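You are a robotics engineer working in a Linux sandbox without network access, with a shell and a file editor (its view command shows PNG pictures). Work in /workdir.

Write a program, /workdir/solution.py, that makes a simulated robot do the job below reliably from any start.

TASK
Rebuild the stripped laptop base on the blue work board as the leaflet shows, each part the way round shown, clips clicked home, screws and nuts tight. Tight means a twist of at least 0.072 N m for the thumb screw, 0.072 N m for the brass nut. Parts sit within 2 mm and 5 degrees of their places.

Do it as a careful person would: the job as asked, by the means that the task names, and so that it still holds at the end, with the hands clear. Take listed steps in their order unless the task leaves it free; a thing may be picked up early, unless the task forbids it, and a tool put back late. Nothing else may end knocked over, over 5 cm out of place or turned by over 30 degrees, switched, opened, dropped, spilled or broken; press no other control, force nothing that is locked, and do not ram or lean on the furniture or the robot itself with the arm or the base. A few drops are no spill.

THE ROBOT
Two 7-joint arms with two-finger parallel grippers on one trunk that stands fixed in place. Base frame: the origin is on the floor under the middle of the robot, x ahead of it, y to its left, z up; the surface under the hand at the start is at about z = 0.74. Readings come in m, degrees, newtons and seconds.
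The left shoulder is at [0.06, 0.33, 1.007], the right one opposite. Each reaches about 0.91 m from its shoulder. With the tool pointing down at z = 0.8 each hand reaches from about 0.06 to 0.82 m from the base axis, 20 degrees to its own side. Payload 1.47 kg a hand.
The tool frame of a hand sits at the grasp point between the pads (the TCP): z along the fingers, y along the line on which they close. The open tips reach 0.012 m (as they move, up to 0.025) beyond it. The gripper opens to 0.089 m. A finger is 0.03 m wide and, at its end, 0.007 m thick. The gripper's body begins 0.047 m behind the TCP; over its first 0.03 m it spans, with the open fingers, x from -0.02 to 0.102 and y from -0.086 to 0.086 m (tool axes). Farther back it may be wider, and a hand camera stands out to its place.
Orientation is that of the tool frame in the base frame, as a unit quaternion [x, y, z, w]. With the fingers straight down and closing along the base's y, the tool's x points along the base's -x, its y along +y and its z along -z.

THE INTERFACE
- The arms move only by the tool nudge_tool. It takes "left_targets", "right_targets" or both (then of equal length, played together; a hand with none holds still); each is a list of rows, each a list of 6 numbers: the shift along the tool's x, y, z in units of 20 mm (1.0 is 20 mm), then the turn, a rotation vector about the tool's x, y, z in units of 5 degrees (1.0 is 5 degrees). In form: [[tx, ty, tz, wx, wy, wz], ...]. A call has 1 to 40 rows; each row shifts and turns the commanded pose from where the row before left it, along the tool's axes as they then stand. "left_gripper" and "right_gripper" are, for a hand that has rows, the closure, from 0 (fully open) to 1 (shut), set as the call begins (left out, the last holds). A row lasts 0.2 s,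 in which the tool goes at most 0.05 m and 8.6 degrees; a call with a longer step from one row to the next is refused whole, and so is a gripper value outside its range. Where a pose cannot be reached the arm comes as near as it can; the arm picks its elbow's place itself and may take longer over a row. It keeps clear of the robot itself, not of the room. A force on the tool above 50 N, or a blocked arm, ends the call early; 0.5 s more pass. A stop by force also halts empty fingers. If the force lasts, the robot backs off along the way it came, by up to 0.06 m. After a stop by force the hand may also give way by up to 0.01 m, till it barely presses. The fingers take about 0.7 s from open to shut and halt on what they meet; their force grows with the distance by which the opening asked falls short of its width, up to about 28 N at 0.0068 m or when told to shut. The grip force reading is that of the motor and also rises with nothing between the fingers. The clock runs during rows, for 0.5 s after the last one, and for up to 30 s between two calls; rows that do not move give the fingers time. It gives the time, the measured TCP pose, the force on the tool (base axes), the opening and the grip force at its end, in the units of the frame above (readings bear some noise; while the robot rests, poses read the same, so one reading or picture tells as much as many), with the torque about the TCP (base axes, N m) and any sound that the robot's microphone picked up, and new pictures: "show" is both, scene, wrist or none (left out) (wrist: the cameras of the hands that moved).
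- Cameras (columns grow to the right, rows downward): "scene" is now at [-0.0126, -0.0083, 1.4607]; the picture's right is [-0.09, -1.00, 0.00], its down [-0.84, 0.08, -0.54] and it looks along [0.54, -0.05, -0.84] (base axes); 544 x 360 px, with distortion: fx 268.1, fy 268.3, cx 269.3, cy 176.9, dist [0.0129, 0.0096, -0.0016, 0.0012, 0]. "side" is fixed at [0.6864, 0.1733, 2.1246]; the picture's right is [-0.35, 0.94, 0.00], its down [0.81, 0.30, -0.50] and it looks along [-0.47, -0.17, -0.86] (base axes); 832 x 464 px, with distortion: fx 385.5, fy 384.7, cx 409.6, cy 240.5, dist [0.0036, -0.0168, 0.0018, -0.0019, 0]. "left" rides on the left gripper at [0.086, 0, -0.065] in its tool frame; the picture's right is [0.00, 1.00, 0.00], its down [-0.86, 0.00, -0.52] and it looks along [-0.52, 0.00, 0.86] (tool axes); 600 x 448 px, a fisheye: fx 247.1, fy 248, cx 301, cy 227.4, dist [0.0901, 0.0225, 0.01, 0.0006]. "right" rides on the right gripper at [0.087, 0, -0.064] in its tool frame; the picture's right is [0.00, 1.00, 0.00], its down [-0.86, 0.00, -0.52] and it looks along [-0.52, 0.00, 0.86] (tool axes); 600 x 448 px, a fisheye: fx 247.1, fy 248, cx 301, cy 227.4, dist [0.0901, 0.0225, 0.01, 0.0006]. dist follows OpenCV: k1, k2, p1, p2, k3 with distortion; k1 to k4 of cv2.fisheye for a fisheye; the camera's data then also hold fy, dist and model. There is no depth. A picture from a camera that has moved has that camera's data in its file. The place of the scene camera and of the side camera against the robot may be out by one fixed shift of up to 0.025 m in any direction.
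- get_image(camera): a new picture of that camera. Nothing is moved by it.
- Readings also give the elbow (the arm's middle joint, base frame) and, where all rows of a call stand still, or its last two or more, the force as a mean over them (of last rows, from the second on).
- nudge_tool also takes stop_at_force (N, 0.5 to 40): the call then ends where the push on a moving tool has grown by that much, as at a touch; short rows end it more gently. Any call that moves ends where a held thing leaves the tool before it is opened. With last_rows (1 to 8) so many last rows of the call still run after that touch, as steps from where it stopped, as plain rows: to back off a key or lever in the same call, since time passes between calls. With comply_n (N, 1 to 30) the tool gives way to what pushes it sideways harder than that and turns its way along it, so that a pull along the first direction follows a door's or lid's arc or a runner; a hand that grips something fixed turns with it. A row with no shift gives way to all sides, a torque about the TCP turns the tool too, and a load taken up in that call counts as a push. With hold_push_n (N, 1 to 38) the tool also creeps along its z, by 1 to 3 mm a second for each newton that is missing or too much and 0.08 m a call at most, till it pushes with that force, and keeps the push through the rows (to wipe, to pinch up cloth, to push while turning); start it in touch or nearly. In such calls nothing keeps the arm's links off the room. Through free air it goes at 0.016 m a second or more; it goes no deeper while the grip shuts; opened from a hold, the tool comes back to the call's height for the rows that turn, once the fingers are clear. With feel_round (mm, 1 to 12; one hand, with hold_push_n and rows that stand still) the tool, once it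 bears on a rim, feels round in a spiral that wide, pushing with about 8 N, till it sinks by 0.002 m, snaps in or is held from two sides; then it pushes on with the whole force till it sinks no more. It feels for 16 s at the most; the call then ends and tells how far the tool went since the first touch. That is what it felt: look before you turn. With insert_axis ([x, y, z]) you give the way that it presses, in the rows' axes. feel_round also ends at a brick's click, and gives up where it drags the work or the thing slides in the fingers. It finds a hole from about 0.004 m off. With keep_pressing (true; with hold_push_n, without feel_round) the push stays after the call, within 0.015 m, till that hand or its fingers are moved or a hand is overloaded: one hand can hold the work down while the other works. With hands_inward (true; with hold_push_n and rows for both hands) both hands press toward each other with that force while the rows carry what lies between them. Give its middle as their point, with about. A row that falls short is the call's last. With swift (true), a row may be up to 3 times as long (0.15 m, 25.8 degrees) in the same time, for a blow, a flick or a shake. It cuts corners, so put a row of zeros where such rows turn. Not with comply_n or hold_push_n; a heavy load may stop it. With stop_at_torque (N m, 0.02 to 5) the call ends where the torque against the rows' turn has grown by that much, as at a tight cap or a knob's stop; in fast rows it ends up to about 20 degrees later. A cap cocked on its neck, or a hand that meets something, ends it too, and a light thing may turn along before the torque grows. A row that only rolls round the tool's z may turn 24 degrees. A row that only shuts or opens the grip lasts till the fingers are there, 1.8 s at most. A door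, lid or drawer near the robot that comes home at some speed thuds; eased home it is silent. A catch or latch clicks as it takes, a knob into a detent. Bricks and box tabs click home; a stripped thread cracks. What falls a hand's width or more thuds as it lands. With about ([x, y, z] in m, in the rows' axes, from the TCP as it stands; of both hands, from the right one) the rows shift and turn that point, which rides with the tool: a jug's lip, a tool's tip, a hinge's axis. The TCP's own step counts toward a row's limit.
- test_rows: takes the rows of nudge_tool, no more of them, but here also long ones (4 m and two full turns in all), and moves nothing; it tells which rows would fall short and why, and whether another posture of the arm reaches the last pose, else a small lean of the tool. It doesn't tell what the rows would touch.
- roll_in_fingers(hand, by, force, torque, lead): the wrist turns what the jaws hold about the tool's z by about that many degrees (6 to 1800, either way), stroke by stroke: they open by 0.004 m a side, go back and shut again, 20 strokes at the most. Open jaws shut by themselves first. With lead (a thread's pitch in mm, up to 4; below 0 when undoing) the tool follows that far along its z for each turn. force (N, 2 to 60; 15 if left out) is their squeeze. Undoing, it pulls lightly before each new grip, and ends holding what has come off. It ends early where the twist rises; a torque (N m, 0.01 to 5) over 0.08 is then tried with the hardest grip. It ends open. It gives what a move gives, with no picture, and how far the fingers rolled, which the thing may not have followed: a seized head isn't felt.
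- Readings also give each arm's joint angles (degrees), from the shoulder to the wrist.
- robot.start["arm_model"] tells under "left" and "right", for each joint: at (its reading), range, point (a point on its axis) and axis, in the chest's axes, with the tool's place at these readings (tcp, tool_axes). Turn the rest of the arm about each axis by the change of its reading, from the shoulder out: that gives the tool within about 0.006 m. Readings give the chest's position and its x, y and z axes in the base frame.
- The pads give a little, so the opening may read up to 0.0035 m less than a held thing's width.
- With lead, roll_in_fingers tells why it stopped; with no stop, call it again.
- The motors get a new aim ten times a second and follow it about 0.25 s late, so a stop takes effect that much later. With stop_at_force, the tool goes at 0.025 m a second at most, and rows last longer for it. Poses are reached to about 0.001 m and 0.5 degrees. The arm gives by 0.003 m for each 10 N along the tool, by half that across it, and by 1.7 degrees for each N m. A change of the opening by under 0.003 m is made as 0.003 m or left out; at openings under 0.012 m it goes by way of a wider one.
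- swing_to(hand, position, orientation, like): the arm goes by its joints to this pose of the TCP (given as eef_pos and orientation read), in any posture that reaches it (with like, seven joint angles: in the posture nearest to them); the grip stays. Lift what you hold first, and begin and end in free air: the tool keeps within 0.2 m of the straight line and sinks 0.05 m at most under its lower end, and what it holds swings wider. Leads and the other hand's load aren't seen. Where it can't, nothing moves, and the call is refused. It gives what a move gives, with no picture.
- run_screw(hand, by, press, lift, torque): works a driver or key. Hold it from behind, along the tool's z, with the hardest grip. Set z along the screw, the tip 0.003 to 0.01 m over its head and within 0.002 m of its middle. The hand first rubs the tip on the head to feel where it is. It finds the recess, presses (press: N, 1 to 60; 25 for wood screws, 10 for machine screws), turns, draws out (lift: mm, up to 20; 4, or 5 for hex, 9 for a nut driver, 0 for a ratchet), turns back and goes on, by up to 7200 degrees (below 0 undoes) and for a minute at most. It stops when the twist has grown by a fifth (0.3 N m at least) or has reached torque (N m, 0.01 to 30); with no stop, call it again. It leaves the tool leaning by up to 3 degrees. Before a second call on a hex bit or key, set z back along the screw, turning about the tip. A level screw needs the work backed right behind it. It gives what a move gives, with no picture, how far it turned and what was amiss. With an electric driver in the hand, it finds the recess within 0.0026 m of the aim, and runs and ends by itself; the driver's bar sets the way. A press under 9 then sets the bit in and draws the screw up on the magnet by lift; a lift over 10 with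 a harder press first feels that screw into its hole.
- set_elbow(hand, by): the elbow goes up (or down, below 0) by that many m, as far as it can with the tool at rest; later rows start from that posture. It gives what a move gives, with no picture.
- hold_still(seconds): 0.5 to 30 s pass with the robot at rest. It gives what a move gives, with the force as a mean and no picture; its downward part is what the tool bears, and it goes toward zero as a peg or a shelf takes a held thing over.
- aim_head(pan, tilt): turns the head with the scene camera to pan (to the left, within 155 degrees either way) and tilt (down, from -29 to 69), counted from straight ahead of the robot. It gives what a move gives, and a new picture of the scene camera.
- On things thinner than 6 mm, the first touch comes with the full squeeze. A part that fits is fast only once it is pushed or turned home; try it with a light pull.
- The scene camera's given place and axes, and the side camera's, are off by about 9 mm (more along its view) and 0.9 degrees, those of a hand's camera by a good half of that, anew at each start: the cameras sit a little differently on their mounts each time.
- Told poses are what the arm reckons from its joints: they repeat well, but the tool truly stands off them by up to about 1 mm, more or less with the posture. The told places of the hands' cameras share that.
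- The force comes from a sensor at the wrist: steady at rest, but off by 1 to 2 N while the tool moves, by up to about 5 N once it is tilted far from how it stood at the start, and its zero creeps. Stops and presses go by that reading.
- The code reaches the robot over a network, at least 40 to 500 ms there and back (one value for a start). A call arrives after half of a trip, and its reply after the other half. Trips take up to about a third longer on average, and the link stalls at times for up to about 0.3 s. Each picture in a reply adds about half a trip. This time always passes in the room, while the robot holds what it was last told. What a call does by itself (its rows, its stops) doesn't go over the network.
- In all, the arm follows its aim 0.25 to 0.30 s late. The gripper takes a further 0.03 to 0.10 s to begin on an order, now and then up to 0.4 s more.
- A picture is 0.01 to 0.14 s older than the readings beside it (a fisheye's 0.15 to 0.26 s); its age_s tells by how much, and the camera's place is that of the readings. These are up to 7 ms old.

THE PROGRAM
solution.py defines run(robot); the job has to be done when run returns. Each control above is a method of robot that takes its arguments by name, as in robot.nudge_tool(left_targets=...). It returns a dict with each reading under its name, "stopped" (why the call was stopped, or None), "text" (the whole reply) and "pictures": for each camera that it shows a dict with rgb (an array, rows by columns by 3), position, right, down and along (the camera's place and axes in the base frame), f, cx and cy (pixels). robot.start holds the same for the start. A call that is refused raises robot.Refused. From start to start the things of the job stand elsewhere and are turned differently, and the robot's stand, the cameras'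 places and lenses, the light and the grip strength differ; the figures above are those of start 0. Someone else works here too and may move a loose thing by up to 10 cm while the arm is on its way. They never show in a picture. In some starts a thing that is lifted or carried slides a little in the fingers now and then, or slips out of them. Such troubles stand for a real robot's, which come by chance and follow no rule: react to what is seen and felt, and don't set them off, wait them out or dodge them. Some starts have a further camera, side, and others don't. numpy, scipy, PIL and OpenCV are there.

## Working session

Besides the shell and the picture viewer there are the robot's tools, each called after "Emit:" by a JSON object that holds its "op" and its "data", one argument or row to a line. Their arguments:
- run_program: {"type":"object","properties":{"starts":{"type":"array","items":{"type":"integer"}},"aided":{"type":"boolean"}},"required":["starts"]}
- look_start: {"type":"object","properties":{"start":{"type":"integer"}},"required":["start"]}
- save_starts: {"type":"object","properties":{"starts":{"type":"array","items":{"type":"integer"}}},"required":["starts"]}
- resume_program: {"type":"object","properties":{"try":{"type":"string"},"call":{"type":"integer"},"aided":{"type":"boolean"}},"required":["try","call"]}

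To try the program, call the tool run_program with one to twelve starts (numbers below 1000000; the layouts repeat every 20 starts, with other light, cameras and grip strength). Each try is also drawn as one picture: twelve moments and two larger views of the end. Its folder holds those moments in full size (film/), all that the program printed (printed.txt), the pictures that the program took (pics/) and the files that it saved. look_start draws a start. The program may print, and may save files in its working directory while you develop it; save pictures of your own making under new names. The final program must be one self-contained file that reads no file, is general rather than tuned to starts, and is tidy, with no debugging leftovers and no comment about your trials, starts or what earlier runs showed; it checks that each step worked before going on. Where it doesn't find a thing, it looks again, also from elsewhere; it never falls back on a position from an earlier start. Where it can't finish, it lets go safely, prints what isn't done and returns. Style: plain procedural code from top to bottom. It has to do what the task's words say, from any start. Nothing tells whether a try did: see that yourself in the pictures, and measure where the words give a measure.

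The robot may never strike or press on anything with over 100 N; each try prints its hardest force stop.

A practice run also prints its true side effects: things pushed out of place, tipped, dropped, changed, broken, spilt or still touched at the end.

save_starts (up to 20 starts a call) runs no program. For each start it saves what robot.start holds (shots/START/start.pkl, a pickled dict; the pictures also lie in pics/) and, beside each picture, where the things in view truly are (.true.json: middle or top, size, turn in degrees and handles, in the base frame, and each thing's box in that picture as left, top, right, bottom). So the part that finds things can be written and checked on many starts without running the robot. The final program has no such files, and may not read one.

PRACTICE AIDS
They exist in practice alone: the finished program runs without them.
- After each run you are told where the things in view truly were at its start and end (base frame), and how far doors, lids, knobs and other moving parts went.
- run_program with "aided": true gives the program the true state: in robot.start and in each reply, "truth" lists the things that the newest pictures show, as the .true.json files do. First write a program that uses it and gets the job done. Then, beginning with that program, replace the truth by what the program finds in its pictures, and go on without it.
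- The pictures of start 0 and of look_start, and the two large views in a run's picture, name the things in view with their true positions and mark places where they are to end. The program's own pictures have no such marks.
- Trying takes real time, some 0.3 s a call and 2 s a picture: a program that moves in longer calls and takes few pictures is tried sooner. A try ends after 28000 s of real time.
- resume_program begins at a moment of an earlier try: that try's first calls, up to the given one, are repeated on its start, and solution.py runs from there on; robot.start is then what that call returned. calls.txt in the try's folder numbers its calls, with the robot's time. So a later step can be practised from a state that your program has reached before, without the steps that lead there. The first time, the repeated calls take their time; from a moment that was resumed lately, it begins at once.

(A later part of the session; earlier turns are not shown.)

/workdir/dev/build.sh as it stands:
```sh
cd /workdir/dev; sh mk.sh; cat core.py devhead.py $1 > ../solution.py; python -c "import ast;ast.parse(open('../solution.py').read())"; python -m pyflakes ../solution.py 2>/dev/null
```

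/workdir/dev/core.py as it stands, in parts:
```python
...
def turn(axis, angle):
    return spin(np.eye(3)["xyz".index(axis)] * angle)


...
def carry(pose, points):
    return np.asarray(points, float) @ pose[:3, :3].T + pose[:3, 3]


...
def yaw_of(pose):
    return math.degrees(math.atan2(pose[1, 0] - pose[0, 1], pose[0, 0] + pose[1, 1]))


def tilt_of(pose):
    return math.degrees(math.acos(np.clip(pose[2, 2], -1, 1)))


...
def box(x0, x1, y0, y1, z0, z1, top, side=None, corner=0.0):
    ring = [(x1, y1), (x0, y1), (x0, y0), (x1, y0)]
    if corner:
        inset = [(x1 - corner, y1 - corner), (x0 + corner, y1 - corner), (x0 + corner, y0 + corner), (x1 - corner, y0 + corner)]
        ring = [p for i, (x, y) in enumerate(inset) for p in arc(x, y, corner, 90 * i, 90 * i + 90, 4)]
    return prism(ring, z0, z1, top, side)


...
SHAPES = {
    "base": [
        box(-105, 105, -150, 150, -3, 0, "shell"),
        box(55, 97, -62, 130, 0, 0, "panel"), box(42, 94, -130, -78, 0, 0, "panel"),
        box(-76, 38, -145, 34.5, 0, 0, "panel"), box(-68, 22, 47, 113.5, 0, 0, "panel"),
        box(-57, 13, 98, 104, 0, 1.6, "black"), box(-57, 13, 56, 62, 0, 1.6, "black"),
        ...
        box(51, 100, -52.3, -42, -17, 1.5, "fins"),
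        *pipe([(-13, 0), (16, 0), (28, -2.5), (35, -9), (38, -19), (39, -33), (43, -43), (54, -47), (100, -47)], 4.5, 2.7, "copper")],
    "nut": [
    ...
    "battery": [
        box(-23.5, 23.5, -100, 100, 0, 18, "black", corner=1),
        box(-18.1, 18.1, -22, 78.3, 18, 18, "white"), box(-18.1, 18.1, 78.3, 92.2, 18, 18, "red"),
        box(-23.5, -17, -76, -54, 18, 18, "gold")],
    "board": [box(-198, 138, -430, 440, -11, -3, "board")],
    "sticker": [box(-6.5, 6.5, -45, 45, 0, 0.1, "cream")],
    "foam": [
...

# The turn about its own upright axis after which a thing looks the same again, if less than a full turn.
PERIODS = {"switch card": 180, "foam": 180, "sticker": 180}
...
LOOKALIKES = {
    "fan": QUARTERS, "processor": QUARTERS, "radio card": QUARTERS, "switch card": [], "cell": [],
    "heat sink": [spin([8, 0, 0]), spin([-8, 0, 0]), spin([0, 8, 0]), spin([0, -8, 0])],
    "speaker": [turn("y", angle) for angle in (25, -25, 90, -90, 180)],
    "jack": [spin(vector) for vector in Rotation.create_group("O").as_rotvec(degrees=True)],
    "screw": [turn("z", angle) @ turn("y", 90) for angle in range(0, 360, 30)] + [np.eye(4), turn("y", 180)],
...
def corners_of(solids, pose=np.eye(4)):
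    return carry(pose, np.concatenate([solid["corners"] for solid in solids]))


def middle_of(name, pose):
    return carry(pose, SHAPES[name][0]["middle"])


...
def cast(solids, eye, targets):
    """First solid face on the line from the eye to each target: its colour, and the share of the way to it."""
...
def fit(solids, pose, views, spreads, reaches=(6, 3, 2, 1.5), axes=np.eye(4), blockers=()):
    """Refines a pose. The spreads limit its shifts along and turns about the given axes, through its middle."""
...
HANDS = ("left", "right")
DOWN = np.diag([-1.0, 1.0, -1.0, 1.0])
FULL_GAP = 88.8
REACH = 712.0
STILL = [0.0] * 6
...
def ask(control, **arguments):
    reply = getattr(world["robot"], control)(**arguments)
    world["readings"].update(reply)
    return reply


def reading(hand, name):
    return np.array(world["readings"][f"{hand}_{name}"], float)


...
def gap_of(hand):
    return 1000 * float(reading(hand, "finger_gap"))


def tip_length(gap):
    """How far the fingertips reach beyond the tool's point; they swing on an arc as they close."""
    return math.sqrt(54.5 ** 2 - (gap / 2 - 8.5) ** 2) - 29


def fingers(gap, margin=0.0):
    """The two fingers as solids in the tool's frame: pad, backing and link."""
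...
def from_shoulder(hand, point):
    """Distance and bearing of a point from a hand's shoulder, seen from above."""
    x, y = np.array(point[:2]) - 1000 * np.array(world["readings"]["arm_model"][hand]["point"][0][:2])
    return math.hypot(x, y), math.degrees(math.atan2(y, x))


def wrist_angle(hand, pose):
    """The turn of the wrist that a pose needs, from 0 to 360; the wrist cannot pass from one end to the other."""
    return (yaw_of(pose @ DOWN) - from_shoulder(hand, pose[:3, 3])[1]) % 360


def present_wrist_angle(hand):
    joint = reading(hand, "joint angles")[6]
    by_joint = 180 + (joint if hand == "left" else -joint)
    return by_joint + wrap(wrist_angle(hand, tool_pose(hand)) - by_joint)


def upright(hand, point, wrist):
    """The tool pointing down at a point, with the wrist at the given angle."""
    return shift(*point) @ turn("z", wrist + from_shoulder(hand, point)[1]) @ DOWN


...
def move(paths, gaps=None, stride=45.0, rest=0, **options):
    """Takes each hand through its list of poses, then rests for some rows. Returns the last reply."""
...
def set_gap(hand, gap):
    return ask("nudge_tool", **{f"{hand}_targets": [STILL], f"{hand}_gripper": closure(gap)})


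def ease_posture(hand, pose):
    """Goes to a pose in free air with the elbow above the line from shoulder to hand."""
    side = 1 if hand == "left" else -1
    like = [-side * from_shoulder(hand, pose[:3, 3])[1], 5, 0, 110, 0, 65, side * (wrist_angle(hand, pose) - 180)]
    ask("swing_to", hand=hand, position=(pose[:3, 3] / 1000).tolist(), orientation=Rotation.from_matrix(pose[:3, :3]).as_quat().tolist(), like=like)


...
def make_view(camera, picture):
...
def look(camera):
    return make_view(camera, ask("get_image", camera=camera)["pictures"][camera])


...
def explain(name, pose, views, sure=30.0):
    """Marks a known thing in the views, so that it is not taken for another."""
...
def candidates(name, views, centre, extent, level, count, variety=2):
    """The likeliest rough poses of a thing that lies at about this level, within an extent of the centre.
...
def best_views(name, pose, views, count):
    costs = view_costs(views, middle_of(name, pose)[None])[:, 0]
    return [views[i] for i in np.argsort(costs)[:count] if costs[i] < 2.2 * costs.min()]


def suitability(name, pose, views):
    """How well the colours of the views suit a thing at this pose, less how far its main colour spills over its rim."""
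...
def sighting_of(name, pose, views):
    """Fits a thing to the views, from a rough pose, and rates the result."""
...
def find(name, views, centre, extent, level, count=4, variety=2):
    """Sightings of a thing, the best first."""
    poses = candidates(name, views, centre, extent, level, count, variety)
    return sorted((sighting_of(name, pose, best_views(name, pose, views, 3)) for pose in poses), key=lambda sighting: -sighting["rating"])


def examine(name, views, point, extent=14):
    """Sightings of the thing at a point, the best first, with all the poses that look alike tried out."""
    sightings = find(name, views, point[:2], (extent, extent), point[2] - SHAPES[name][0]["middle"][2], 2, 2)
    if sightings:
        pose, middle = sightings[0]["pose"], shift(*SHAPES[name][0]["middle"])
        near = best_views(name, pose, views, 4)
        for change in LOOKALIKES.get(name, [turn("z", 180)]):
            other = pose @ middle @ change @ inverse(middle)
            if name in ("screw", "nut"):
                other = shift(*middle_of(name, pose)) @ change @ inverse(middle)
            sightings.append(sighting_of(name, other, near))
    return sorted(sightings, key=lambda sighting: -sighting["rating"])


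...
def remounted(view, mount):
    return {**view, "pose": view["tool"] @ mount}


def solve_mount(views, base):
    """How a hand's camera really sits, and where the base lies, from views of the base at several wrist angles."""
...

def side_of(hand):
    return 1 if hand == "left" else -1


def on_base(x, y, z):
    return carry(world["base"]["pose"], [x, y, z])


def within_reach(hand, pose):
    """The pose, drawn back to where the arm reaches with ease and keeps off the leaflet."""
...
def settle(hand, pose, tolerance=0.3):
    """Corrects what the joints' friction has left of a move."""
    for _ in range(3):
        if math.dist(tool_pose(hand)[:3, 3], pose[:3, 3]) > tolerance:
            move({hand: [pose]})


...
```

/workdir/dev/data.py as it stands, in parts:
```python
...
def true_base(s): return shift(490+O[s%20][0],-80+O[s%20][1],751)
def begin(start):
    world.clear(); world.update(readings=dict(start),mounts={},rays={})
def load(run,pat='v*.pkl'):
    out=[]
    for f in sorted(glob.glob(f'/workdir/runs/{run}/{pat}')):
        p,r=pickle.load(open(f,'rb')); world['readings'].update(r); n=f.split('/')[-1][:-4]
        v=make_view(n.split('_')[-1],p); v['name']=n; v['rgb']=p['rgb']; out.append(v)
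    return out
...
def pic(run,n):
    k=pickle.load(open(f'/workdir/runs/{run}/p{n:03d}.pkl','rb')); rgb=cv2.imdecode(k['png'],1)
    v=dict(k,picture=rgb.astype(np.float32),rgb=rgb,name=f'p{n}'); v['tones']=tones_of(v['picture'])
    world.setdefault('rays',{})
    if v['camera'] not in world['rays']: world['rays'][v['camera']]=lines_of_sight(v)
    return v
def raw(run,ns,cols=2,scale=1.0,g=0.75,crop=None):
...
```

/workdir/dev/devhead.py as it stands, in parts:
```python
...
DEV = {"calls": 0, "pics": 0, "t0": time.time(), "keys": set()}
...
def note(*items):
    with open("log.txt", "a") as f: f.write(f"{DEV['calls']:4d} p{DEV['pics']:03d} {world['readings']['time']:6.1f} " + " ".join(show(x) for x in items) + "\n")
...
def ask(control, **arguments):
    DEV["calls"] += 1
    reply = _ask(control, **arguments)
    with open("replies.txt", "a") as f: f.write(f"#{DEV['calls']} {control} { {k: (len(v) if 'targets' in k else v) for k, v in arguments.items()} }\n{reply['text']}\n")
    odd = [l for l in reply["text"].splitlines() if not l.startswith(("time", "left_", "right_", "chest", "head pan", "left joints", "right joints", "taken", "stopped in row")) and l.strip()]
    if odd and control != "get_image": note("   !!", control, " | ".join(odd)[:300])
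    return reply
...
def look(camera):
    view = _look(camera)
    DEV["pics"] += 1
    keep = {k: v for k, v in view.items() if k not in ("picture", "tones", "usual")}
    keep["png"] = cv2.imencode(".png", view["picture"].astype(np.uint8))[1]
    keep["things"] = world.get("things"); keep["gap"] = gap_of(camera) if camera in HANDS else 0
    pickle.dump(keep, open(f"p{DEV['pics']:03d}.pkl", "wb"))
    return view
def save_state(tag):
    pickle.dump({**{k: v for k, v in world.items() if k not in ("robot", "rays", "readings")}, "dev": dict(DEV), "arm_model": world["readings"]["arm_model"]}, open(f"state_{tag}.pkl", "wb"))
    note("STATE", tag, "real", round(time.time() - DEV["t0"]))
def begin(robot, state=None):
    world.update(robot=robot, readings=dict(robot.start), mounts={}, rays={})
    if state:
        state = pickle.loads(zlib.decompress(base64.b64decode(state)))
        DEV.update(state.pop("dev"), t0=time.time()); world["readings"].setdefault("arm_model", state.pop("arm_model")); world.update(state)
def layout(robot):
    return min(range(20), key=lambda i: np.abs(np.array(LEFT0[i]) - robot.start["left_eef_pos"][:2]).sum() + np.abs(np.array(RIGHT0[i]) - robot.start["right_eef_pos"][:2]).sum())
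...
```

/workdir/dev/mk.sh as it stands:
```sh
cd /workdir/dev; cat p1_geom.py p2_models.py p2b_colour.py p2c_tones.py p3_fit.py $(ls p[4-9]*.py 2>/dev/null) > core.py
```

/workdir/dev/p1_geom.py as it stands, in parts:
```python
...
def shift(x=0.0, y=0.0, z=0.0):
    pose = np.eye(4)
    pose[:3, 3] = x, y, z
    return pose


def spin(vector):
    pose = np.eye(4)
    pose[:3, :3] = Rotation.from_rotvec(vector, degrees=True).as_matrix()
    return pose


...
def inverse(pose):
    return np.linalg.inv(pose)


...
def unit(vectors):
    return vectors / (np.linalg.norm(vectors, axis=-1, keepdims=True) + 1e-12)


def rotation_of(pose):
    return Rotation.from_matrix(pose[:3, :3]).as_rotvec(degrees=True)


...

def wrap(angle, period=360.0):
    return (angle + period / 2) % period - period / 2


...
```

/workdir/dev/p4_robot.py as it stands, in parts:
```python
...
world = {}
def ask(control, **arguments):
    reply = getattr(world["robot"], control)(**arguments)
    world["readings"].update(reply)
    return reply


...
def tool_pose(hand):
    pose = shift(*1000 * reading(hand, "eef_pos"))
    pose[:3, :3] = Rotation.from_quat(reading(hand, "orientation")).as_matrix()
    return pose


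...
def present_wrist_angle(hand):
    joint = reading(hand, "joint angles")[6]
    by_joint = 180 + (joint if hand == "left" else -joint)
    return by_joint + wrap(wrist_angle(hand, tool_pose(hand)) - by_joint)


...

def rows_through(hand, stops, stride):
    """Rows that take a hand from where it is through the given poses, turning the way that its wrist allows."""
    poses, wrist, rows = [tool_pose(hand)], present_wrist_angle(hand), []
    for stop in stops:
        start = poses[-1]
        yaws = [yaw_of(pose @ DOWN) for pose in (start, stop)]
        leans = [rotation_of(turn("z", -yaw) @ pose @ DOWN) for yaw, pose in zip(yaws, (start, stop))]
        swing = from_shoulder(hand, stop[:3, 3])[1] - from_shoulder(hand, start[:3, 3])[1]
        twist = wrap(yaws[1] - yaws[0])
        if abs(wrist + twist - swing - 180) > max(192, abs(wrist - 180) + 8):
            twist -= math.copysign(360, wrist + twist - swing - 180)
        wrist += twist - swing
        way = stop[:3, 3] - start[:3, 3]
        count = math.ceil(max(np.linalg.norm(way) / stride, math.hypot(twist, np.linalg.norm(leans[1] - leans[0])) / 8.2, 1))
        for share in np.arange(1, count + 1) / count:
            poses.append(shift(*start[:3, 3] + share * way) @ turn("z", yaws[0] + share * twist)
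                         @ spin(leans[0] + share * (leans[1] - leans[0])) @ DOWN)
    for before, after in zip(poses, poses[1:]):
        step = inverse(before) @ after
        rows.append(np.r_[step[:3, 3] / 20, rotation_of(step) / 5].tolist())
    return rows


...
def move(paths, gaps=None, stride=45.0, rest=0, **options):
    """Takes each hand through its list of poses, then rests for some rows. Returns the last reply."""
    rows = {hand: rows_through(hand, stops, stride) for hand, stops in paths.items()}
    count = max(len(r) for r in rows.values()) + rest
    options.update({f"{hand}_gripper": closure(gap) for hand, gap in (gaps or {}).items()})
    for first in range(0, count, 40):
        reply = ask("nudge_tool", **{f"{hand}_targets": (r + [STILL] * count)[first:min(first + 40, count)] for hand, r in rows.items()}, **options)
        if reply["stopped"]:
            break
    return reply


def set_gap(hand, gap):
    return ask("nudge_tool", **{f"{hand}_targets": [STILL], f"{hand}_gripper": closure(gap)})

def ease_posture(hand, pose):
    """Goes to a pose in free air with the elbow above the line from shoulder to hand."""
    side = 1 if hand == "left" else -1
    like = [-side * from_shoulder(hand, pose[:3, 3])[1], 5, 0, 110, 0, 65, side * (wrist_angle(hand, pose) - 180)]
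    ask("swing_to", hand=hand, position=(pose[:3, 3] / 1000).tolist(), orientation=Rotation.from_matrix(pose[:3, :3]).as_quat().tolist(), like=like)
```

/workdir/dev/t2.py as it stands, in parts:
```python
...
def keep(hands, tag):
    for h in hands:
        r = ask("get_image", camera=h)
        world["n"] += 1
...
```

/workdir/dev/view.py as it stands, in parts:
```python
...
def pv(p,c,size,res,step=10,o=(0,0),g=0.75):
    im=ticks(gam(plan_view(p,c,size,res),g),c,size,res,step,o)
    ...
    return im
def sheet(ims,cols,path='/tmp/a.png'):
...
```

```bash
cd /workdir/dev; cat > /tmp/m.py <<'E'
import pickle,numpy as np
np.set_printoptions(precision=1,suppress=True,linewidth=220)
for s in (2,3,4,5,6,7,8):
    o=pickle.load(open(f'/workdir/runs/010_start{s}/motion.pkl','rb')); R=o[0][2][:3,:3]; p0=np.array([480,-200 if s%2==0 else 200,860.])
    cmd=np.zeros(3); d={}
    for tag,rows,pose,j,t in o:
        cmd+=rows[:,:3].sum(0); d.setdefault(tag,[]).append(np.r_[(pose[:3,3]-p0)@R-cmd,cmd])
    print('==',s)
    for tag,v in d.items():
        v=np.array(v)
        if tag.startswith('step'): a=int(tag[-1]); print(tag,(v[:,a]+v[:,3+a]),'other',np.ptp(v[:,:3],axis=0))
        else: print(f'{tag:11s} mean',v[:,:3].mean(0).round(2).tolist(),'sd',v[:,:3].std(0).round(2).tolist(),'max',np.abs(v[:,:3]-v[:,:3].mean(0)).max(0), v[:6,0])
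E
python /tmp/m.py
```

```text
== 2
zero        mean [-0.31, -0.32, 0.1] sd [0.05, 0.06, 0.0] max [0.1 0.2 0. ] [-0.2 -0.3 -0.4 -0.3 -0.3 -0.3]
step0 [-0.2  0.9  0.8  0.8  0.8  0.8  2.   1.8  1.8  1.8  0.5  0.6  0.6  0.6  0.6 -0.5] other [1.2 1.  0.3]
step1 [-0.2  0.8  0.7  0.7  0.7  0.7  1.7  1.8  1.8  1.8  0.6  0.7  0.7  0.7  0.7 -0.2] other [0.5 1.2 0.2]
step2 [-0.  -0.  -0.   1.1  0.9  1.   1.   1.   1.   1.   1.   1.   1.  -0.   0.1  0.1] other [0.2 0.2 1.2]
== 3
zero        mean [-0.08, 0.62, 0.31] sd [0.08, 0.22, 0.03] max [0.2 0.6 0.1] [ 0.1 -0.1 -0.1 -0.1 -0.1 -0.1]
step0 [0.1 0.1 0.1 0.1 0.1 0.6 1.7 1.6 1.6 1.6 0.8 0.8 0.8 0.8 0.8 0.8] other [2.  1.  0.3]
step1 [0.8 0.7 0.7 0.7 0.7 0.7 1.4 1.4 1.4 1.4 0.6 0.7 0.7 0.7 0.7 0.7] other [0.8 1.5 0.2]
step2 [0.2 0.2 0.2 0.2 1.2 1.  1.1 1.1 1.1 1.1 1.1 1.1 1.1 0.1 0.3 0.3] other [0.2 0.1 1.2]
== 4
zero        mean [-0.39, 0.09, 0.2] sd [0.0, 0.0, 0.0] max [0. 0. 0.] [-0.4]
updown      mean [0.05, -0.03, 0.4] sd [0.12, 0.05, 0.33] max [0.3 0.1 0.9] [0.1 0.1 0.1 0.  0.1 0.1]
random      mean [-0.05, 0.07, 0.29] sd [0.27, 0.26, 0.39] max [0.5 0.5 0.9] [-0.3  0.2 -0.1 -0.1 -0.4 -0.5]
randomrest  mean [-0.13, 0.11, 0.08] sd [0.34, 0.18, 0.17] max [0.6 0.4 0.3] [-0.5 -0.4  0.2  0.2 -0.2 -0.3]
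diag        mean [-0.15, -0.06, 0.27] sd [0.22, 0.28, 0.27] max [0.3 0.6 0.5] [ 0.1 -0.1 -0.4 -0.5  0.  -0.4]
== 5
zero        mean [0.27, -0.29, 0.3] sd [0.0, 0.0, 0.0] max [0. 0. 0.] [0.3]
updown      mean [0.07, -0.13, 0.29] sd [0.09, 0.15, 0.22] max [0.1 0.3 0.4] [ 0.2 -0.   0.1  0.1  0.1  0.1]
random      mean [-0.21, -0.06, -0.04] sd [0.19, 0.37, 0.26] max [0.4 0.6 0.5] [-0.2 -0.4 -0.1 -0.3  0.1 -0. ]
randomrest  mean [-0.01, -0.02, -0.09] sd [0.24, 0.13, 0.21] max [0.4 0.2 0.5] [-0.3 -0.3  0.4  0.3  0.1 -0.1]
diag        mean [-0.11, 0.15, 0.21] sd [0.35, 0.29, 0.2] max [0.7 0.5 0.4] [ 0.1 -0.2 -0.7  0.6  0.1  0. ]
== 6
zero        mean [0.34, 0.13, -0.1] sd [0.0, 0.0, 0.0] max [0. 0. 0.] [0.3]
slow        mean [0.28, 0.01, 0.16] sd [0.32, 0.22, 0.2] max [0.7 0.5 0.5] [ 0.3 -0.1  0.3  0.5  0.   0.7]
down        mean [0.15, 0.11, 0.45] sd [0.17, 0.34, 0.31] max [0.3 0.6 0.5] [ 0.3  0.4 -0.   0.1  0.3  0.3]
dither      mean [0.32, 0.44, 0.24] sd [0.25, 0.28, 0.29] max [0.5 0.4 0.5] [0.  0.1 0.3 0.4 0.8 0.4]
== 7
zero        mean [-0.08, -0.35, -0.3] sd [0.0, 0.0, 0.0] max [0. 0. 0.] [-0.1]
slow        mean [-0.31, 0.01, -0.23] sd [0.22, 0.33, 0.29] max [0.4 0.8 0.6] [-0.5 -0.3 -0.7 -0.2 -0.5 -0.2]
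down        mean [-0.43, 0.08, 0.02] sd [0.17, 0.23, 0.36] max [0.3 0.6 0.6] [-0.5 -0.6 -0.4 -0.1 -0.4 -0.7]
dither      mean [-0.6, 0.22, 0.15] sd [0.32, 0.23, 0.22] max [0.8 0.4 0.3] [-0.7 -0.8 -0.6 -0.8  0.2 -0.3]
== 8
zero        mean [0.54, -0.33, -0.0] sd [0.0, 0.0, 0.0] max [0. 0. 0.] [0.5]
random      mean [-0.15, 0.2, 0.01] sd [0.28, 0.27, 0.27] max [0.5 0.8 0.6] [-0.3 -0.7  0.   0.1 -0.4 -0.5]
then        mean [-0.18, 0.15, -0.07] sd [0.22, 0.26, 0.17] max [0.4 0.6 0.3] [-0.3 -0.3  0.   0.  -0.  -0. ]
tiny        mean [-0.18, 0.15, -0.07] sd [0.22, 0.27, 0.16] max [0.4 0.6 0.3] [-0.3  0.  -0.   0.1 -0.6 -0.6]
```

```bash
cd /workdir/dev; sed -n '/STEP 0/,/STATE 0/p' ../runs/009_start0/log.txt | grep -v -e examined -e plan | cut -c1-130;  grep -e host ../runs/009_start3/log.txt | head -3; python -c "
from data import *
raw('009_start3',[25,26,28,('009_start6',40),('009_start6',41),('009_start6',43),('009_start16',41),('009_start16',42),('009_start16',46)],3,1.7,0.6,(150,130,450,400))"
```

```text
  48 p022   79.0 STEP 0 fan
  56 p024  111.9 down -0.36 [0.08 0.1  0.36] 64.50 [0.1 0.3 0. ]
  58 p024  114.2 shut [ 0.22 -0.01 -0.16] [ 0.12  0.15 -0.05] 55.90 [ 0.   0.3 -0.1] 27.3
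  61 p025  121.5 in hand [ 0.1   0.02 -0.21] [-0.02  0.04  0.08] 0.72 55.90
  61 p025  121.5 host base [-0.26 -0.46 -0.21] [ 0.01 -0.02 -0.05] 0.72
  64 p025  126.1 push 4 [0.3  0.01 1.58] [0.  0.5 0.4] 55.90
  65 p025  128.0 push 12 [0.4  0.11 1.58] [-0.1  0.2  1. ] 55.90
  66 p025  130.2 push 25 [0.6  0.31 1.08] [-9.2 -1.3 19.2] 55.90
  68 p026  132.3 opened [0.6  0.31 1.38] [ 0.   0.1 -0.2] 59.90
  72 p028  135.6 host base [0.58 0.03 0.22] [-0.   -0.04  0.03] 0.73
  72 p028  135.6 CHECK fan [-0.05 -0.03  1.86] [-0.99 -0.05 -0.12] 0.72
  74 p028  140.4 press 5 [-0.27  0.05  1.32] [0.1 0.3 0.2]
  75 p028  142.5 press 15 [-0.07  0.25  1.32] [-0.7 -0.1  1.3]
  76 p028  145.3 press 35 [0.03 0.35 0.82] [-12.7  -4.5  28.7]
  80 p030  148.7 host base [ 0.14  0.14 -0.26] [-0.01  0.01  0.05] 0.70
  80 p030  148.7 CHECK fan [-0.52  0.1   2.  ] [-1.01 -0.11 -0.42] 0.65
  80 p030  148.7 STATE 0 real 488
  63 p025  114.7 host base [-0.3   0.64 -1.03] [-0.04  0.12  0.18] 0.54
  76 p028  129.4 host base [1.44 0.92 0.08] [0.01 0.01 0.06] 0.52
  84 p030  142.6 host base [0.01 0.3  0.3 ] [-0.05  0.04  0.02] 0.59
```

View /tmp/a.png

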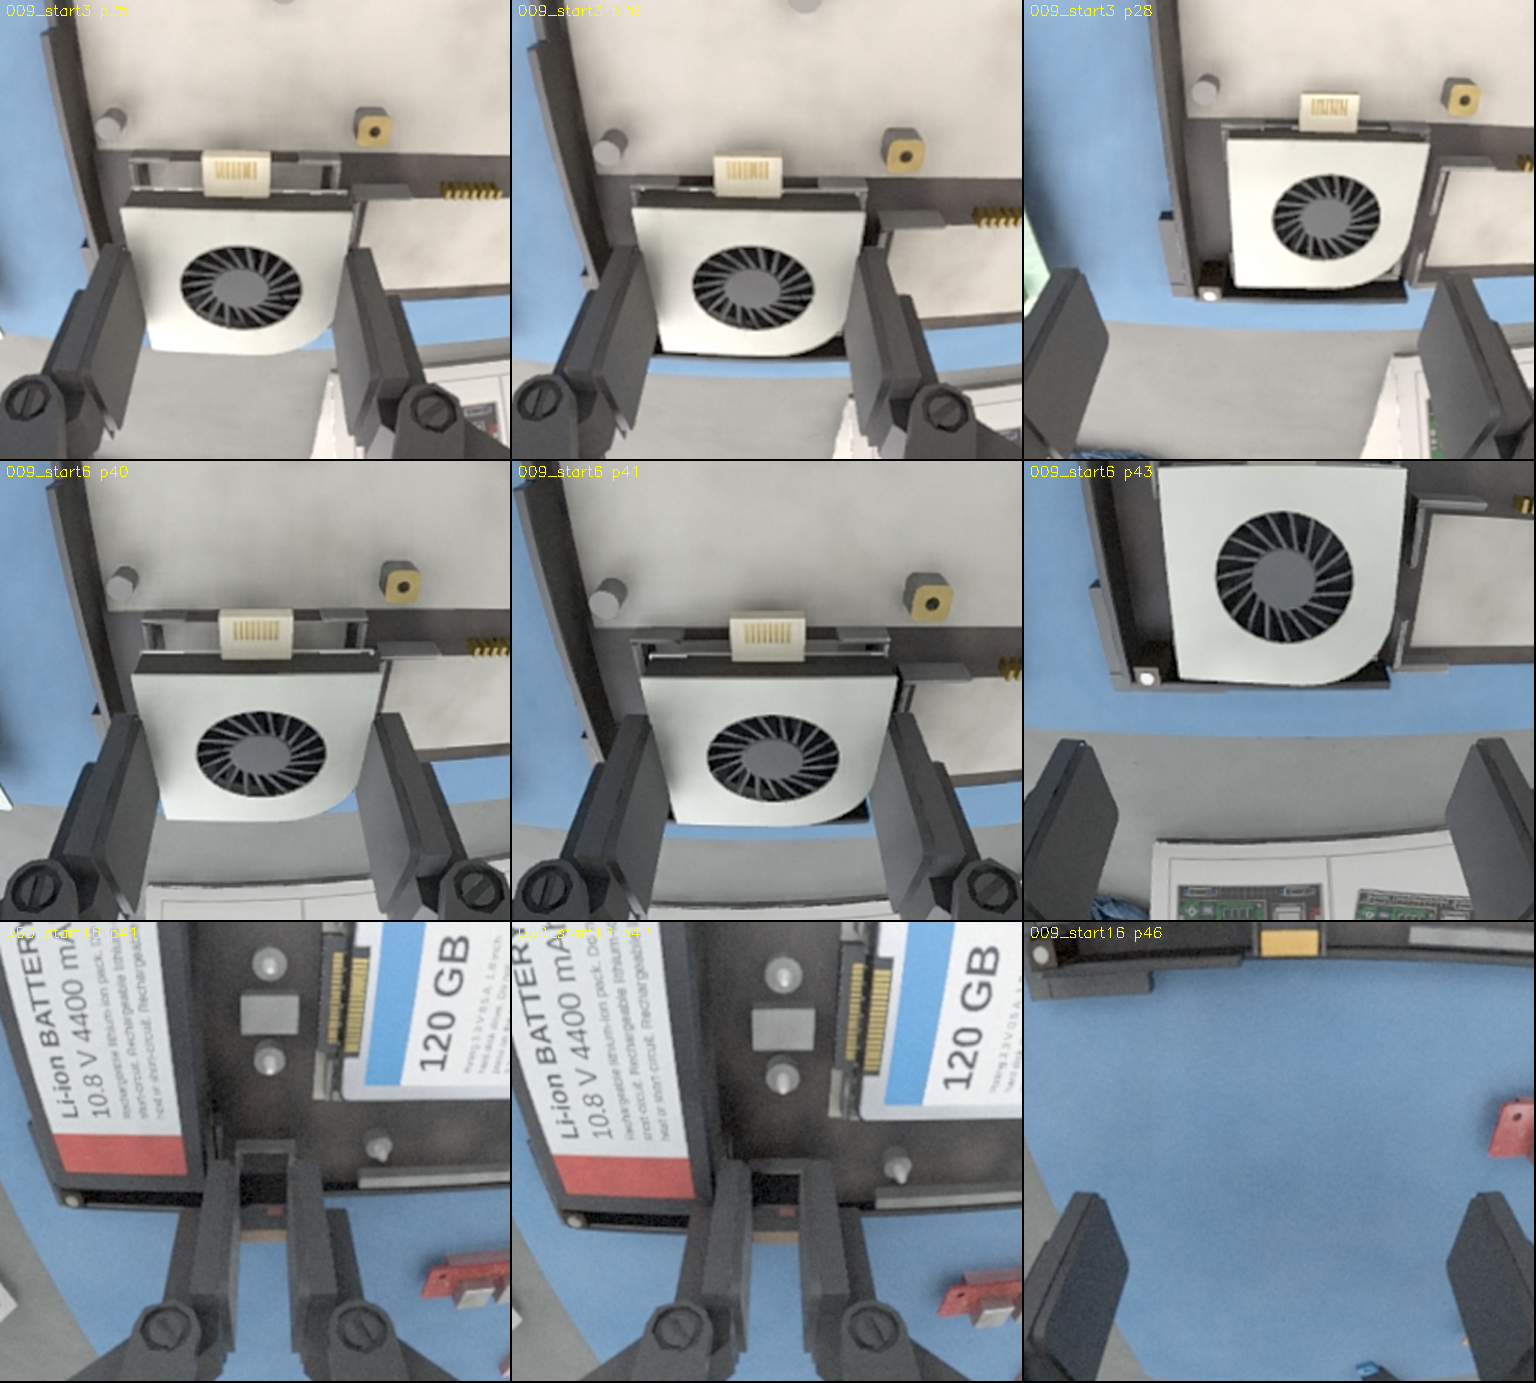

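```bash
cd /workdir/dev
python - <<'E'
import re
s=open('p4_robot.py').read()
s=s.replace('''def rows_through(hand, stops, stride):
    """Rows that take a hand from where it is through the given poses, turning the way that its wrist allows."""
    poses, wrist, rows = [tool_pose(hand)], present_wrist_angle(hand), []''','''def aim_of(hand):
    """The pose that the motors aim at. Rows count from it, and the tool stands within a millimetre of it."""
    tool = tool_pose(hand)
    aim = world["aims"].get(hand, tool)
    return aim if close(aim, tool, 1.4, 1.5) else tool


def rows_through(hand, stops, stride):
    """Rows that take a hand from where it is through the given poses, turning the way that its wrist allows."""
    poses, wrist, rows = [aim_of(hand)], present_wrist_angle(hand), []''')
s=s.replace('''        if reply["stopped"]:
            break
    return reply
''','''        if reply["stopped"]:
            break
    for hand, stops in paths.items():
        off = inverse(stops[-1]) @ tool_pose(hand)
        world["aims"][hand] = stops[-1] @ shift(*off[:3, 3] * [0.25, 0.25, 1 if reply["stopped"] else 0.25]) @ spin(0.25 * rotation_of(off))
    return reply
''')
s=s.replace('''as_quat().tolist(), like=like)
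''','''as_quat().tolist(), like=like)
    world["aims"][hand] = pose
''')
s=s.replace('''    world["readings"].update(reply)
''','''    world["readings"].update(reply)
    world["clicks"] += "snap" in reply["text"] or "click" in reply["text"]
''')
open('p4_robot.py','w').write(s)
s=open('p1_geom.py').read()
s=s.replace('''def wrap(angle''','''def close(first, second, distance, angle):
    off = inverse(first) @ second
    return np.linalg.norm(off[:3, 3]) <= distance and np.linalg.norm(rotation_of(off)) <= angle


def frame(origin, z, x):
    """A pose with its z along a direction and its x as near as can be to another."""
    pose = shift(*origin)
    y = unit(np.cross(z, x))
    pose[:3, :3] = np.array([np.cross(y, unit(z)), y, unit(z)]).T
    return pose


def wrap(angle''')
open('p1_geom.py','w').write(s)
s=open('devhead.py').read()
s=s.replace("mounts={}, rays={})","mounts={}, rays={}, aims={}, clicks=0)")
s=s.replace('''"taken", "stopped in row"))''','''"taken")) and "as much as was asked" not in l''')
s=s.replace('''    odd = [l''','''    if "truth" in reply: DEV["truth"] = reply["truth"]
    odd = [l''')
s=s.replace('''keep["things"] = world.get("things");''','''keep["things"] = world.get("things"); keep["truth"] = DEV.pop("truth", None); DEV["last"] = keep["truth"];''')
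open('devhead.py','w').write(s)
s=open('data.py').read()
s=s.replace("mounts={},rays={})","mounts={},rays={},aims={},clicks=0)")
open('data.py','w').write(s)
E
python - <<'E'
import sys; sys.path.insert(0,'/workdir/dev')
import os; os.chdir('/workdir/dev'); os.system('sh mk.sh')
from data import *
# pads: measure from pictures of start 10 (rails) and others
v=pic('009_start10',42); w=pic('009_start10',35)
B=true_base(10)
def asp(view): return dict(view,rgb=view['rgb'],position=view['pose'][:3,3]/1000,right=view['pose'][:3,0],down=view['pose'][:3,1],along=view['pose'][:3,2])
ims=[V.pv(asp(v),np.array([.658,-.27,.762]),(.14,.16),.0003,20,(.658,-.27)),V.pv(asp(w),np.array([.435,-.052,.756]),(.05,.05),.0002,10,(.435,-.052)),V.pv(asp(pic('009_start10',37)),np.array([.467,-.205,.765]),(.08,.08),.0003,10,(.467,-.205))]
V.sheet(ims,3)
E
```

```text
(no output)
```

View /tmp/a.png

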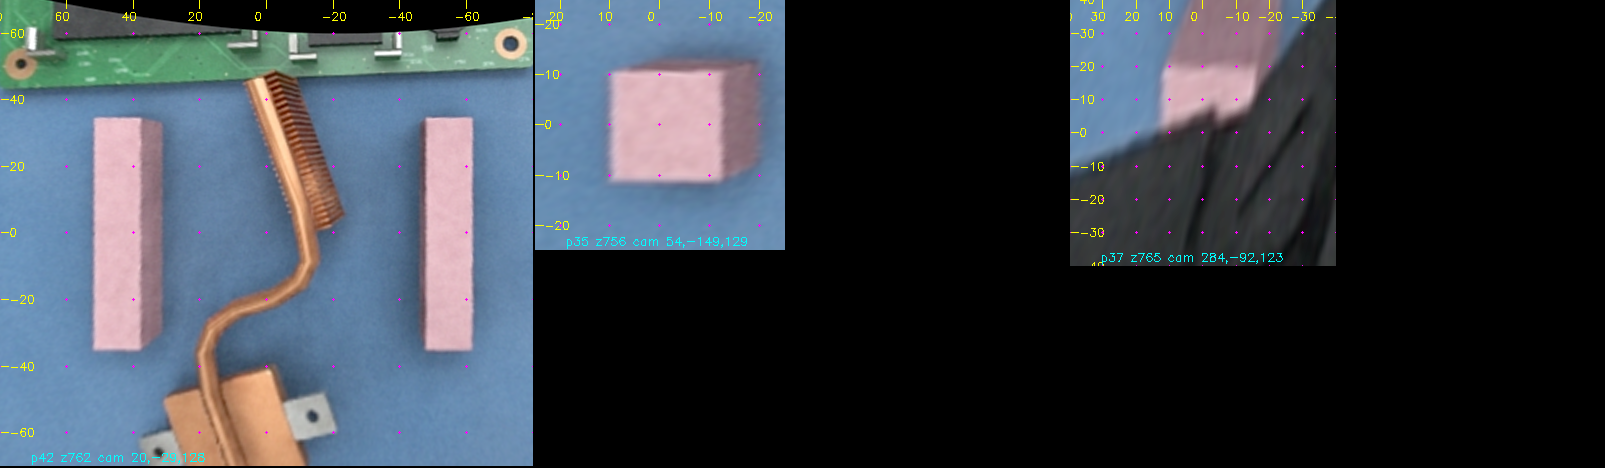

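```bash
cd /workdir/dev; cp p8_handle.py /tmp/p8_old.py; python - <<'E'
s=open('p5_look.py').read()
i=s.index('def examine(')
s=s[:i]+'''def rating_of(sighting):
    return sighting["rating"]


def agreement_with(name, pose, view):
    return fit(SHAPES[name], pose, [view], [0.3] * 6, (1.5,))[1]


def laid_flat(name, pose):
    """The pose, turned about the thing's middle till the thing lies level."""
    up = pose[2, :3] * ([1, 1, 0] if name in ROUND and abs(pose[2, 2]) < 0.7 else np.abs(pose[2, :3]) == np.abs(pose[2, :3]).max())
    axis, middle = np.cross(pose[:3, :3] @ unit(up), [0, 0, 1]), middle_of(name, pose)
    return shift(*middle) @ spin(unit(axis) * math.degrees(math.asin(np.linalg.norm(axis)))) @ shift(*-middle) @ pose


def examine(thing, views):
    """The best sighting of a thing at about its last known place, with all the poses that look alike tried out."""
    name, known = thing["name"], thing["pose"]
    poses = [known] + candidates(name, views[:1], middle_of(name, known)[:2], (14, 14), corners_of(SHAPES[name], known)[:, 2].min(), 2)
    best = max((sighting_of(name, pose, views) for pose in poses), key=rating_of)
    centre = shift(*SHAPES[name][0]["middle"])
    start = shift(*middle_of(name, best["pose"])) if name in ROUND else best["pose"] @ centre
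    others = [sighting_of(name, start @ change @ inverse(centre), views) for change in LOOKALIKES.get(name, [turn("z", 180)])]
    best = max([best] + others, key=rating_of)
    pose, agreement = fit(SHAPES[name], laid_flat(name, best["pose"]), views, [2, 2, 2 if len(views) > 1 else 0.5, 0.1, 0.1, 4], (3, 2, 1.5))
    level = {"name": name, "pose": pose, "rating": suitability(name, pose, views) + 4 * agreement}
    note("examined", name, len(views), best["rating"], best["pose"], "level", level["rating"], level["pose"], sorted([round(o["rating"], 1) for o in others])[-3:])
    if level["rating"] > best["rating"] - 0.3:
        best = level
    if name in ROUND:
        best["pose"] = frame(best["pose"][:3, 3], best["pose"][:3, 2], known[:3, 0] + 0.01 * known[:3, 1])
    return best


'''
s=s.replace('key=lambda sighting: -sighting["rating"])','key=rating_of, reverse=True)')
open('p5_look.py','w').write(s)
s=open('p2_models.py').read()
s=s.replace('''    "sticker": [''','''    "pad": [box(-11, 11, -13, 13, 0, 17, "pink")],
    "sticker": [''')
s=s.replace('''# The turn about its own upright axis''','''ROUND = ("screw", "nut", "cell")

# The turn about its own upright axis''')
s=s.replace('box(-23.5, 23.5, -100, 100, 0, 18','box(-24, 24, -100, 100, 0, 18').replace('box(-23.5, -17, -76','box(-24, -17, -76')
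s=s.replace('''[(-13, 0), (16, 0), (28, -2.5), (35, -9), (38, -19), (39, -33), (43, -43), (54, -47), (100, -47)], 4.5, 2.7,''','''[(-13, 0), (16, 0), (28, -2.5), (35, -9), (38, -19), (39, -33), (43, -43), (54, -47), (100, -47)], 4.8, 2.9,''')
open('p2_models.py','w').write(s)
E
cat > p7_plan.py <<'E'
# ---------------------------------------------------------------- what goes where, and how it is held

# Each part, what it is fitted to, its place there, and how high the guides or pegs stand above its seat.
STEPS = [
    ("fan", "base", (68, -104, 1.5), 10),
    ("speaker", "base", (-90, 100, 0), 9),
    ("speaker", "base", (-90, -100, 0), 9),
    ("drive", "base", (-22, 80, 0.8), 5),
    ("switch card", "base", (35, 85, 4.7), 6),
    ("port card", "base", (-25, 134, 4.7), 6),
    ("jack", "base", (36.3, 138.5, 0), 4.5),
    ("mainboard", "base", (-18, -58, 7), 8),
    ("screw", "mainboard", (-46, 80, 1.6), 5),
    ("screw", "mainboard", (46, -8, 1.6), 5),
    ("processor", "mainboard", (10, -34, 4.6), 3),
    ("heat sink", "mainboard", (10, -34, 7), 15),
    ("nut", "mainboard", (10, -6, 9), 9),
    ("nut", "mainboard", (10, -62, 9), 9),
    ("memory", "mainboard", (24, 38, 4.6), 3),
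    ("memory", "mainboard", (-28, 38, 4.6), 3),
    ("cell", "mainboard", (-32, -59, 3.6), 3),
    ("radio card", "mainboard", (-34, -26, 4.6), 3),
    ("battery", "base", (76, 34, 0), 7),
]

# Grips in the part's frame, the best first: x, y and height of the fingertips, bearing of the closing line, width.
GRIPS = {
    "fan": [(0, 0, 5, 90, 56), (0, 0, 7, 90, 56)],
    "speaker": [(0, y, z, 0, 16) for z in (5.5, 8.5) for y in (0, 7, -7)] + [(0, 0, 9.7, 90, 48)],
    "drive": [(0, 0, 2.5, 90, 54), (0, 0, 4.5, 90, 54)],
    "switch card": [(0, 0, 3.2, 0, 14)],
    "port card": [(0, 4, 2.8, 90, 14)],
    "jack": [(-6, 0, 6, 90, 16), (0, -9, 7.8, 0, 14), (-10, 0, 6, 90, 16)],
    "mainboard": [(10, -34, 9.2, 90, 59)],
    "screw": [(0, 0, 5, angle, 11.6) for angle in range(0, 180, 30)],
    "processor": [(0, 0, 0.2, 0, 35)],
    "heat sink": [(66, -47, -3.5, 90, 10.3)],
    "nut": [(0, 0, 4, angle, 12.4) for angle in range(0, 180, 30)],
    "memory": [(0, 0, 0.8, 0, 30)],
    "cell": [(0, 0, 1, angle, 20) for angle in range(0, 180, 30)],
    "radio card": [(0, 0, 0, 90, 30)],
    "battery": [(0, 0, 9, 0, 48), (0, 30, 9, 0, 48)],
}

# The turns about its upright axis with which a part fits equally well.
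TURNS = {"speaker": (0, 180), **dict.fromkeys(ROUND, range(0, 360, 30))}

# Where the fingertips press a clip-in part home: bearing of the closing line, gap, and height of the part's top.
PRESSES = {
    "fan": (90, 38, 10), "drive": (90, 46, 8), "jack": (0, 0, 13), "processor": (0, 0, 2.7), "memory": (90, 20, 4.2),
    "cell": (0, 0, 3.2), "radio card": (0, 0, 2.9), "battery": (90, 60, 18), "speaker": (90, 30, 13),
}

# How far above the board each part is likely to lie.
RESTS = {"mainboard": 14, "memory": 8, "port card": 8, "switch card": 8, "processor": 8, "radio card": 8, "cell": 8}


def level_of_board():
    return world["base"]["pose"][2, 3] - 3


def on_base(x, y, z):
    return carry(world["base"]["pose"], [x, y, z])


def host_of(step):
    return next(thing for thing in world["things"] if thing["name"] == step[1])


def seat_of(step):
    return host_of(step)["pose"] @ shift(*step[2])


def solids_of(thing):
    return thing.get("solids") or SHAPES[thing["name"]]


def heights_under(points, without=None):
    """The top of whatever stands under each point."""
    tops = np.full(len(points), level_of_board() - 8)
    eye = points.mean(0) + [0, 0, 1e5]
    for thing in [{"name": "board", "pose": world["base"]["pose"]}] + world["things"]:
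        if thing is not without:
            back = inverse(thing["pose"])
            shares = cast(solids_of(thing), carry(back, eye), carry(back, points))[1]
            hit = np.isfinite(shares)
            tops[hit] = np.maximum(tops[hit], eye[2] + shares[hit] * (points[hit, 2] - eye[2]))
    return tops


def finger_points(width, gap, margin):
    """Points on the space that the fingertips sweep as they close from a gap to a width, in the tool's frame."""
    xs = np.linspace(-15 - margin, 15 + margin, 13)
    ys = np.linspace(width / 2 + 1, gap / 2 + 7 + margin, 6)
    tip = tip_length(width)
    points = [(x, y, tip) for x in xs for y in ys] + [(x, y, tip - back) for x in xs[[0, -1]] for y in ys for back in (5, 10, 20, 30)]
    return np.array([(x, side * y, z) for x, y, z in points for side in (1, -1)])


def crowding(tool, width, gap, without):
    """A cost for fingers that would come down on or close to something."""
    cost = 0.0
    for margin, weight in ((0.5, 30), (2.5, 2)):
        points = carry(tool, finger_points(width, gap, margin))
        depths = heights_under(points, without) + 0.2 - points[:, 2]
        cost += weight * (np.clip(depths.max(), 0, 1) + np.mean(np.clip(depths, 0, 4)))
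    return cost


def strain(hand, tool):
    """A cost for a pose at or beyond the limits of an arm, or with the camera near the leaflet."""
    distance = from_shoulder(hand, tool[:3, 3] - 150 * tool[:3, 2] * [1, 1, 0])[0]
    beyond = carry(inverse(world["base"]["pose"]) @ tool, [110, 0, -65])[0] - 200
    return 2 * max(distance - REACH, 0) + 0.02 * max(distance - 600, 0) + 5 * max(abs(wrist_angle(hand, tool) - 180) - 168, 0) + max(beyond, 0)


def effort(hand, tool):
    return strain(hand, tool) + abs(wrist_angle(hand, tool) - present_wrist_angle(hand)) / 90


def grip_pose(grip, flip):
    """The tool's pose in the frame of the part that it holds."""
    x, y, tip, bearing, width = grip
    return shift(x, y, tip + tip_length(width - 1)) @ turn("z", bearing + 90 + flip) @ DOWN


def best_turn(name, hand, seat, held, wrist):
    """The cost and the turn of the best way for a hand to bring a part on to its seat."""
    ends = {angle: seat @ turn("z", angle) @ held for angle in TURNS.get(name, (0,))}
    return min((strain(hand, end) + abs(wrist_angle(hand, end) - wrist) / 90, angle) for angle, end in ends.items())


def upright_plans(thing, seat, hands):
    """Ways to take a thing from above: to put it on its seat, or else to pass it on to the other hand's side."""
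    name = thing["name"]
    for hand, (rank, grip), flip in itertools.product(hands, enumerate(GRIPS[name]), (0, 180)):
        held = grip_pose(grip, flip)
        tool = thing["pose"] @ held
        cost = best_turn(name, hand, seat, held, wrist_angle(hand, tool))[0]
        yield {"hand": hand, "held": held, "width": grip[4], "purpose": "put" if cost < 25 else "pass on",
               "cost": min(cost, 25) + effort(hand, tool) + 0.6 * rank * (name not in ROUND)}


def sideways_plans(thing, seat, hands):
    """Ways to take a fallen thing at the edge of the pads: to tip it upright, or to offer a screw's head to the other hand."""
    name, down = thing["name"], -laid_flat(thing["name"], thing["pose"])[2, :3]
    offered = name == "screw" and down[2] < 0.5
    tops = [[1, 0, 0], [-1, 0, 0], [0, 1, 0], [0, -1, 0]] if down[2] > 0.5 else [[0, 0, -1 if offered else 1]]
    for hand, top in itertools.product(hands, tops):
        axes = frame([0, 0, 0], down, top)
        corners = corners_of(SHAPES[name][:1], inverse(axes))
        low, high = corners.min(0), corners.max(0)
        width = high[1] - low[1]
        held = axes @ shift(low[0] + 20.2, (low[1] + high[1]) / 2, high[2] - 2.2 - tip_length(width - 1))
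        if offered and world.get("shank"):
            width = 2.9
            held = axes @ shift(16.2, 0, high[2] - 2.2 - tip_length(width - 1))
        reaches = strain(other_hand(hand), upright(other_hand(hand), seat[:3, 3], 180)) < 10
        yield {"hand": hand, "held": held, "width": width, "purpose": "tip" if not offered else "offer" if reaches else "pass on",
               "cost": effort(hand, thing["pose"] @ held) + 25 * (offered and not reaches)}


def plan_grasp(thing, seat, hands):
    """The best way to take a thing, with room for the fingers, and not one that has just failed."""
    best = {"cost": np.inf}
    plans = (upright_plans if tilt_of(thing["pose"]) < 45 else sideways_plans)(thing, seat, hands)
    for plan in sorted(plans, key=lambda plan: plan["cost"]):
        tool = thing["pose"] @ plan["held"]
        for play, extra in ((9, 0), (6, 0.7), (3.5, 2.5)):
            gap = min(plan["width"] + play, FULL_GAP)
            cost = plan["cost"] + extra + sum(3 + 3 * (gap >= failed_gap - 0.5) for failed, failed_gap in thing.get("failed", ()) if close(tool, failed, 2, 15))
            if cost < best["cost"]:
                cost += crowding(tool, plan["width"], gap, thing)
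                if cost < best["cost"]:
                    best = {**plan, "tool": tool, "cost": cost, "gap": gap}
    return best


def free_place(thing, hand, seat):
    """A point on the board with room round it for a thing and the hand, within reach of both hands and near a seat."""
    hulls = [cv2.convexHull(corners_of(solids_of(other), other["pose"])[:, :2].astype(np.float32)) for other in world["things"] if other is not thing]

    def cost(point):
        behind = point[:2] - 40 * turn("z", from_shoulder(hand, point)[1])[:2, 0]
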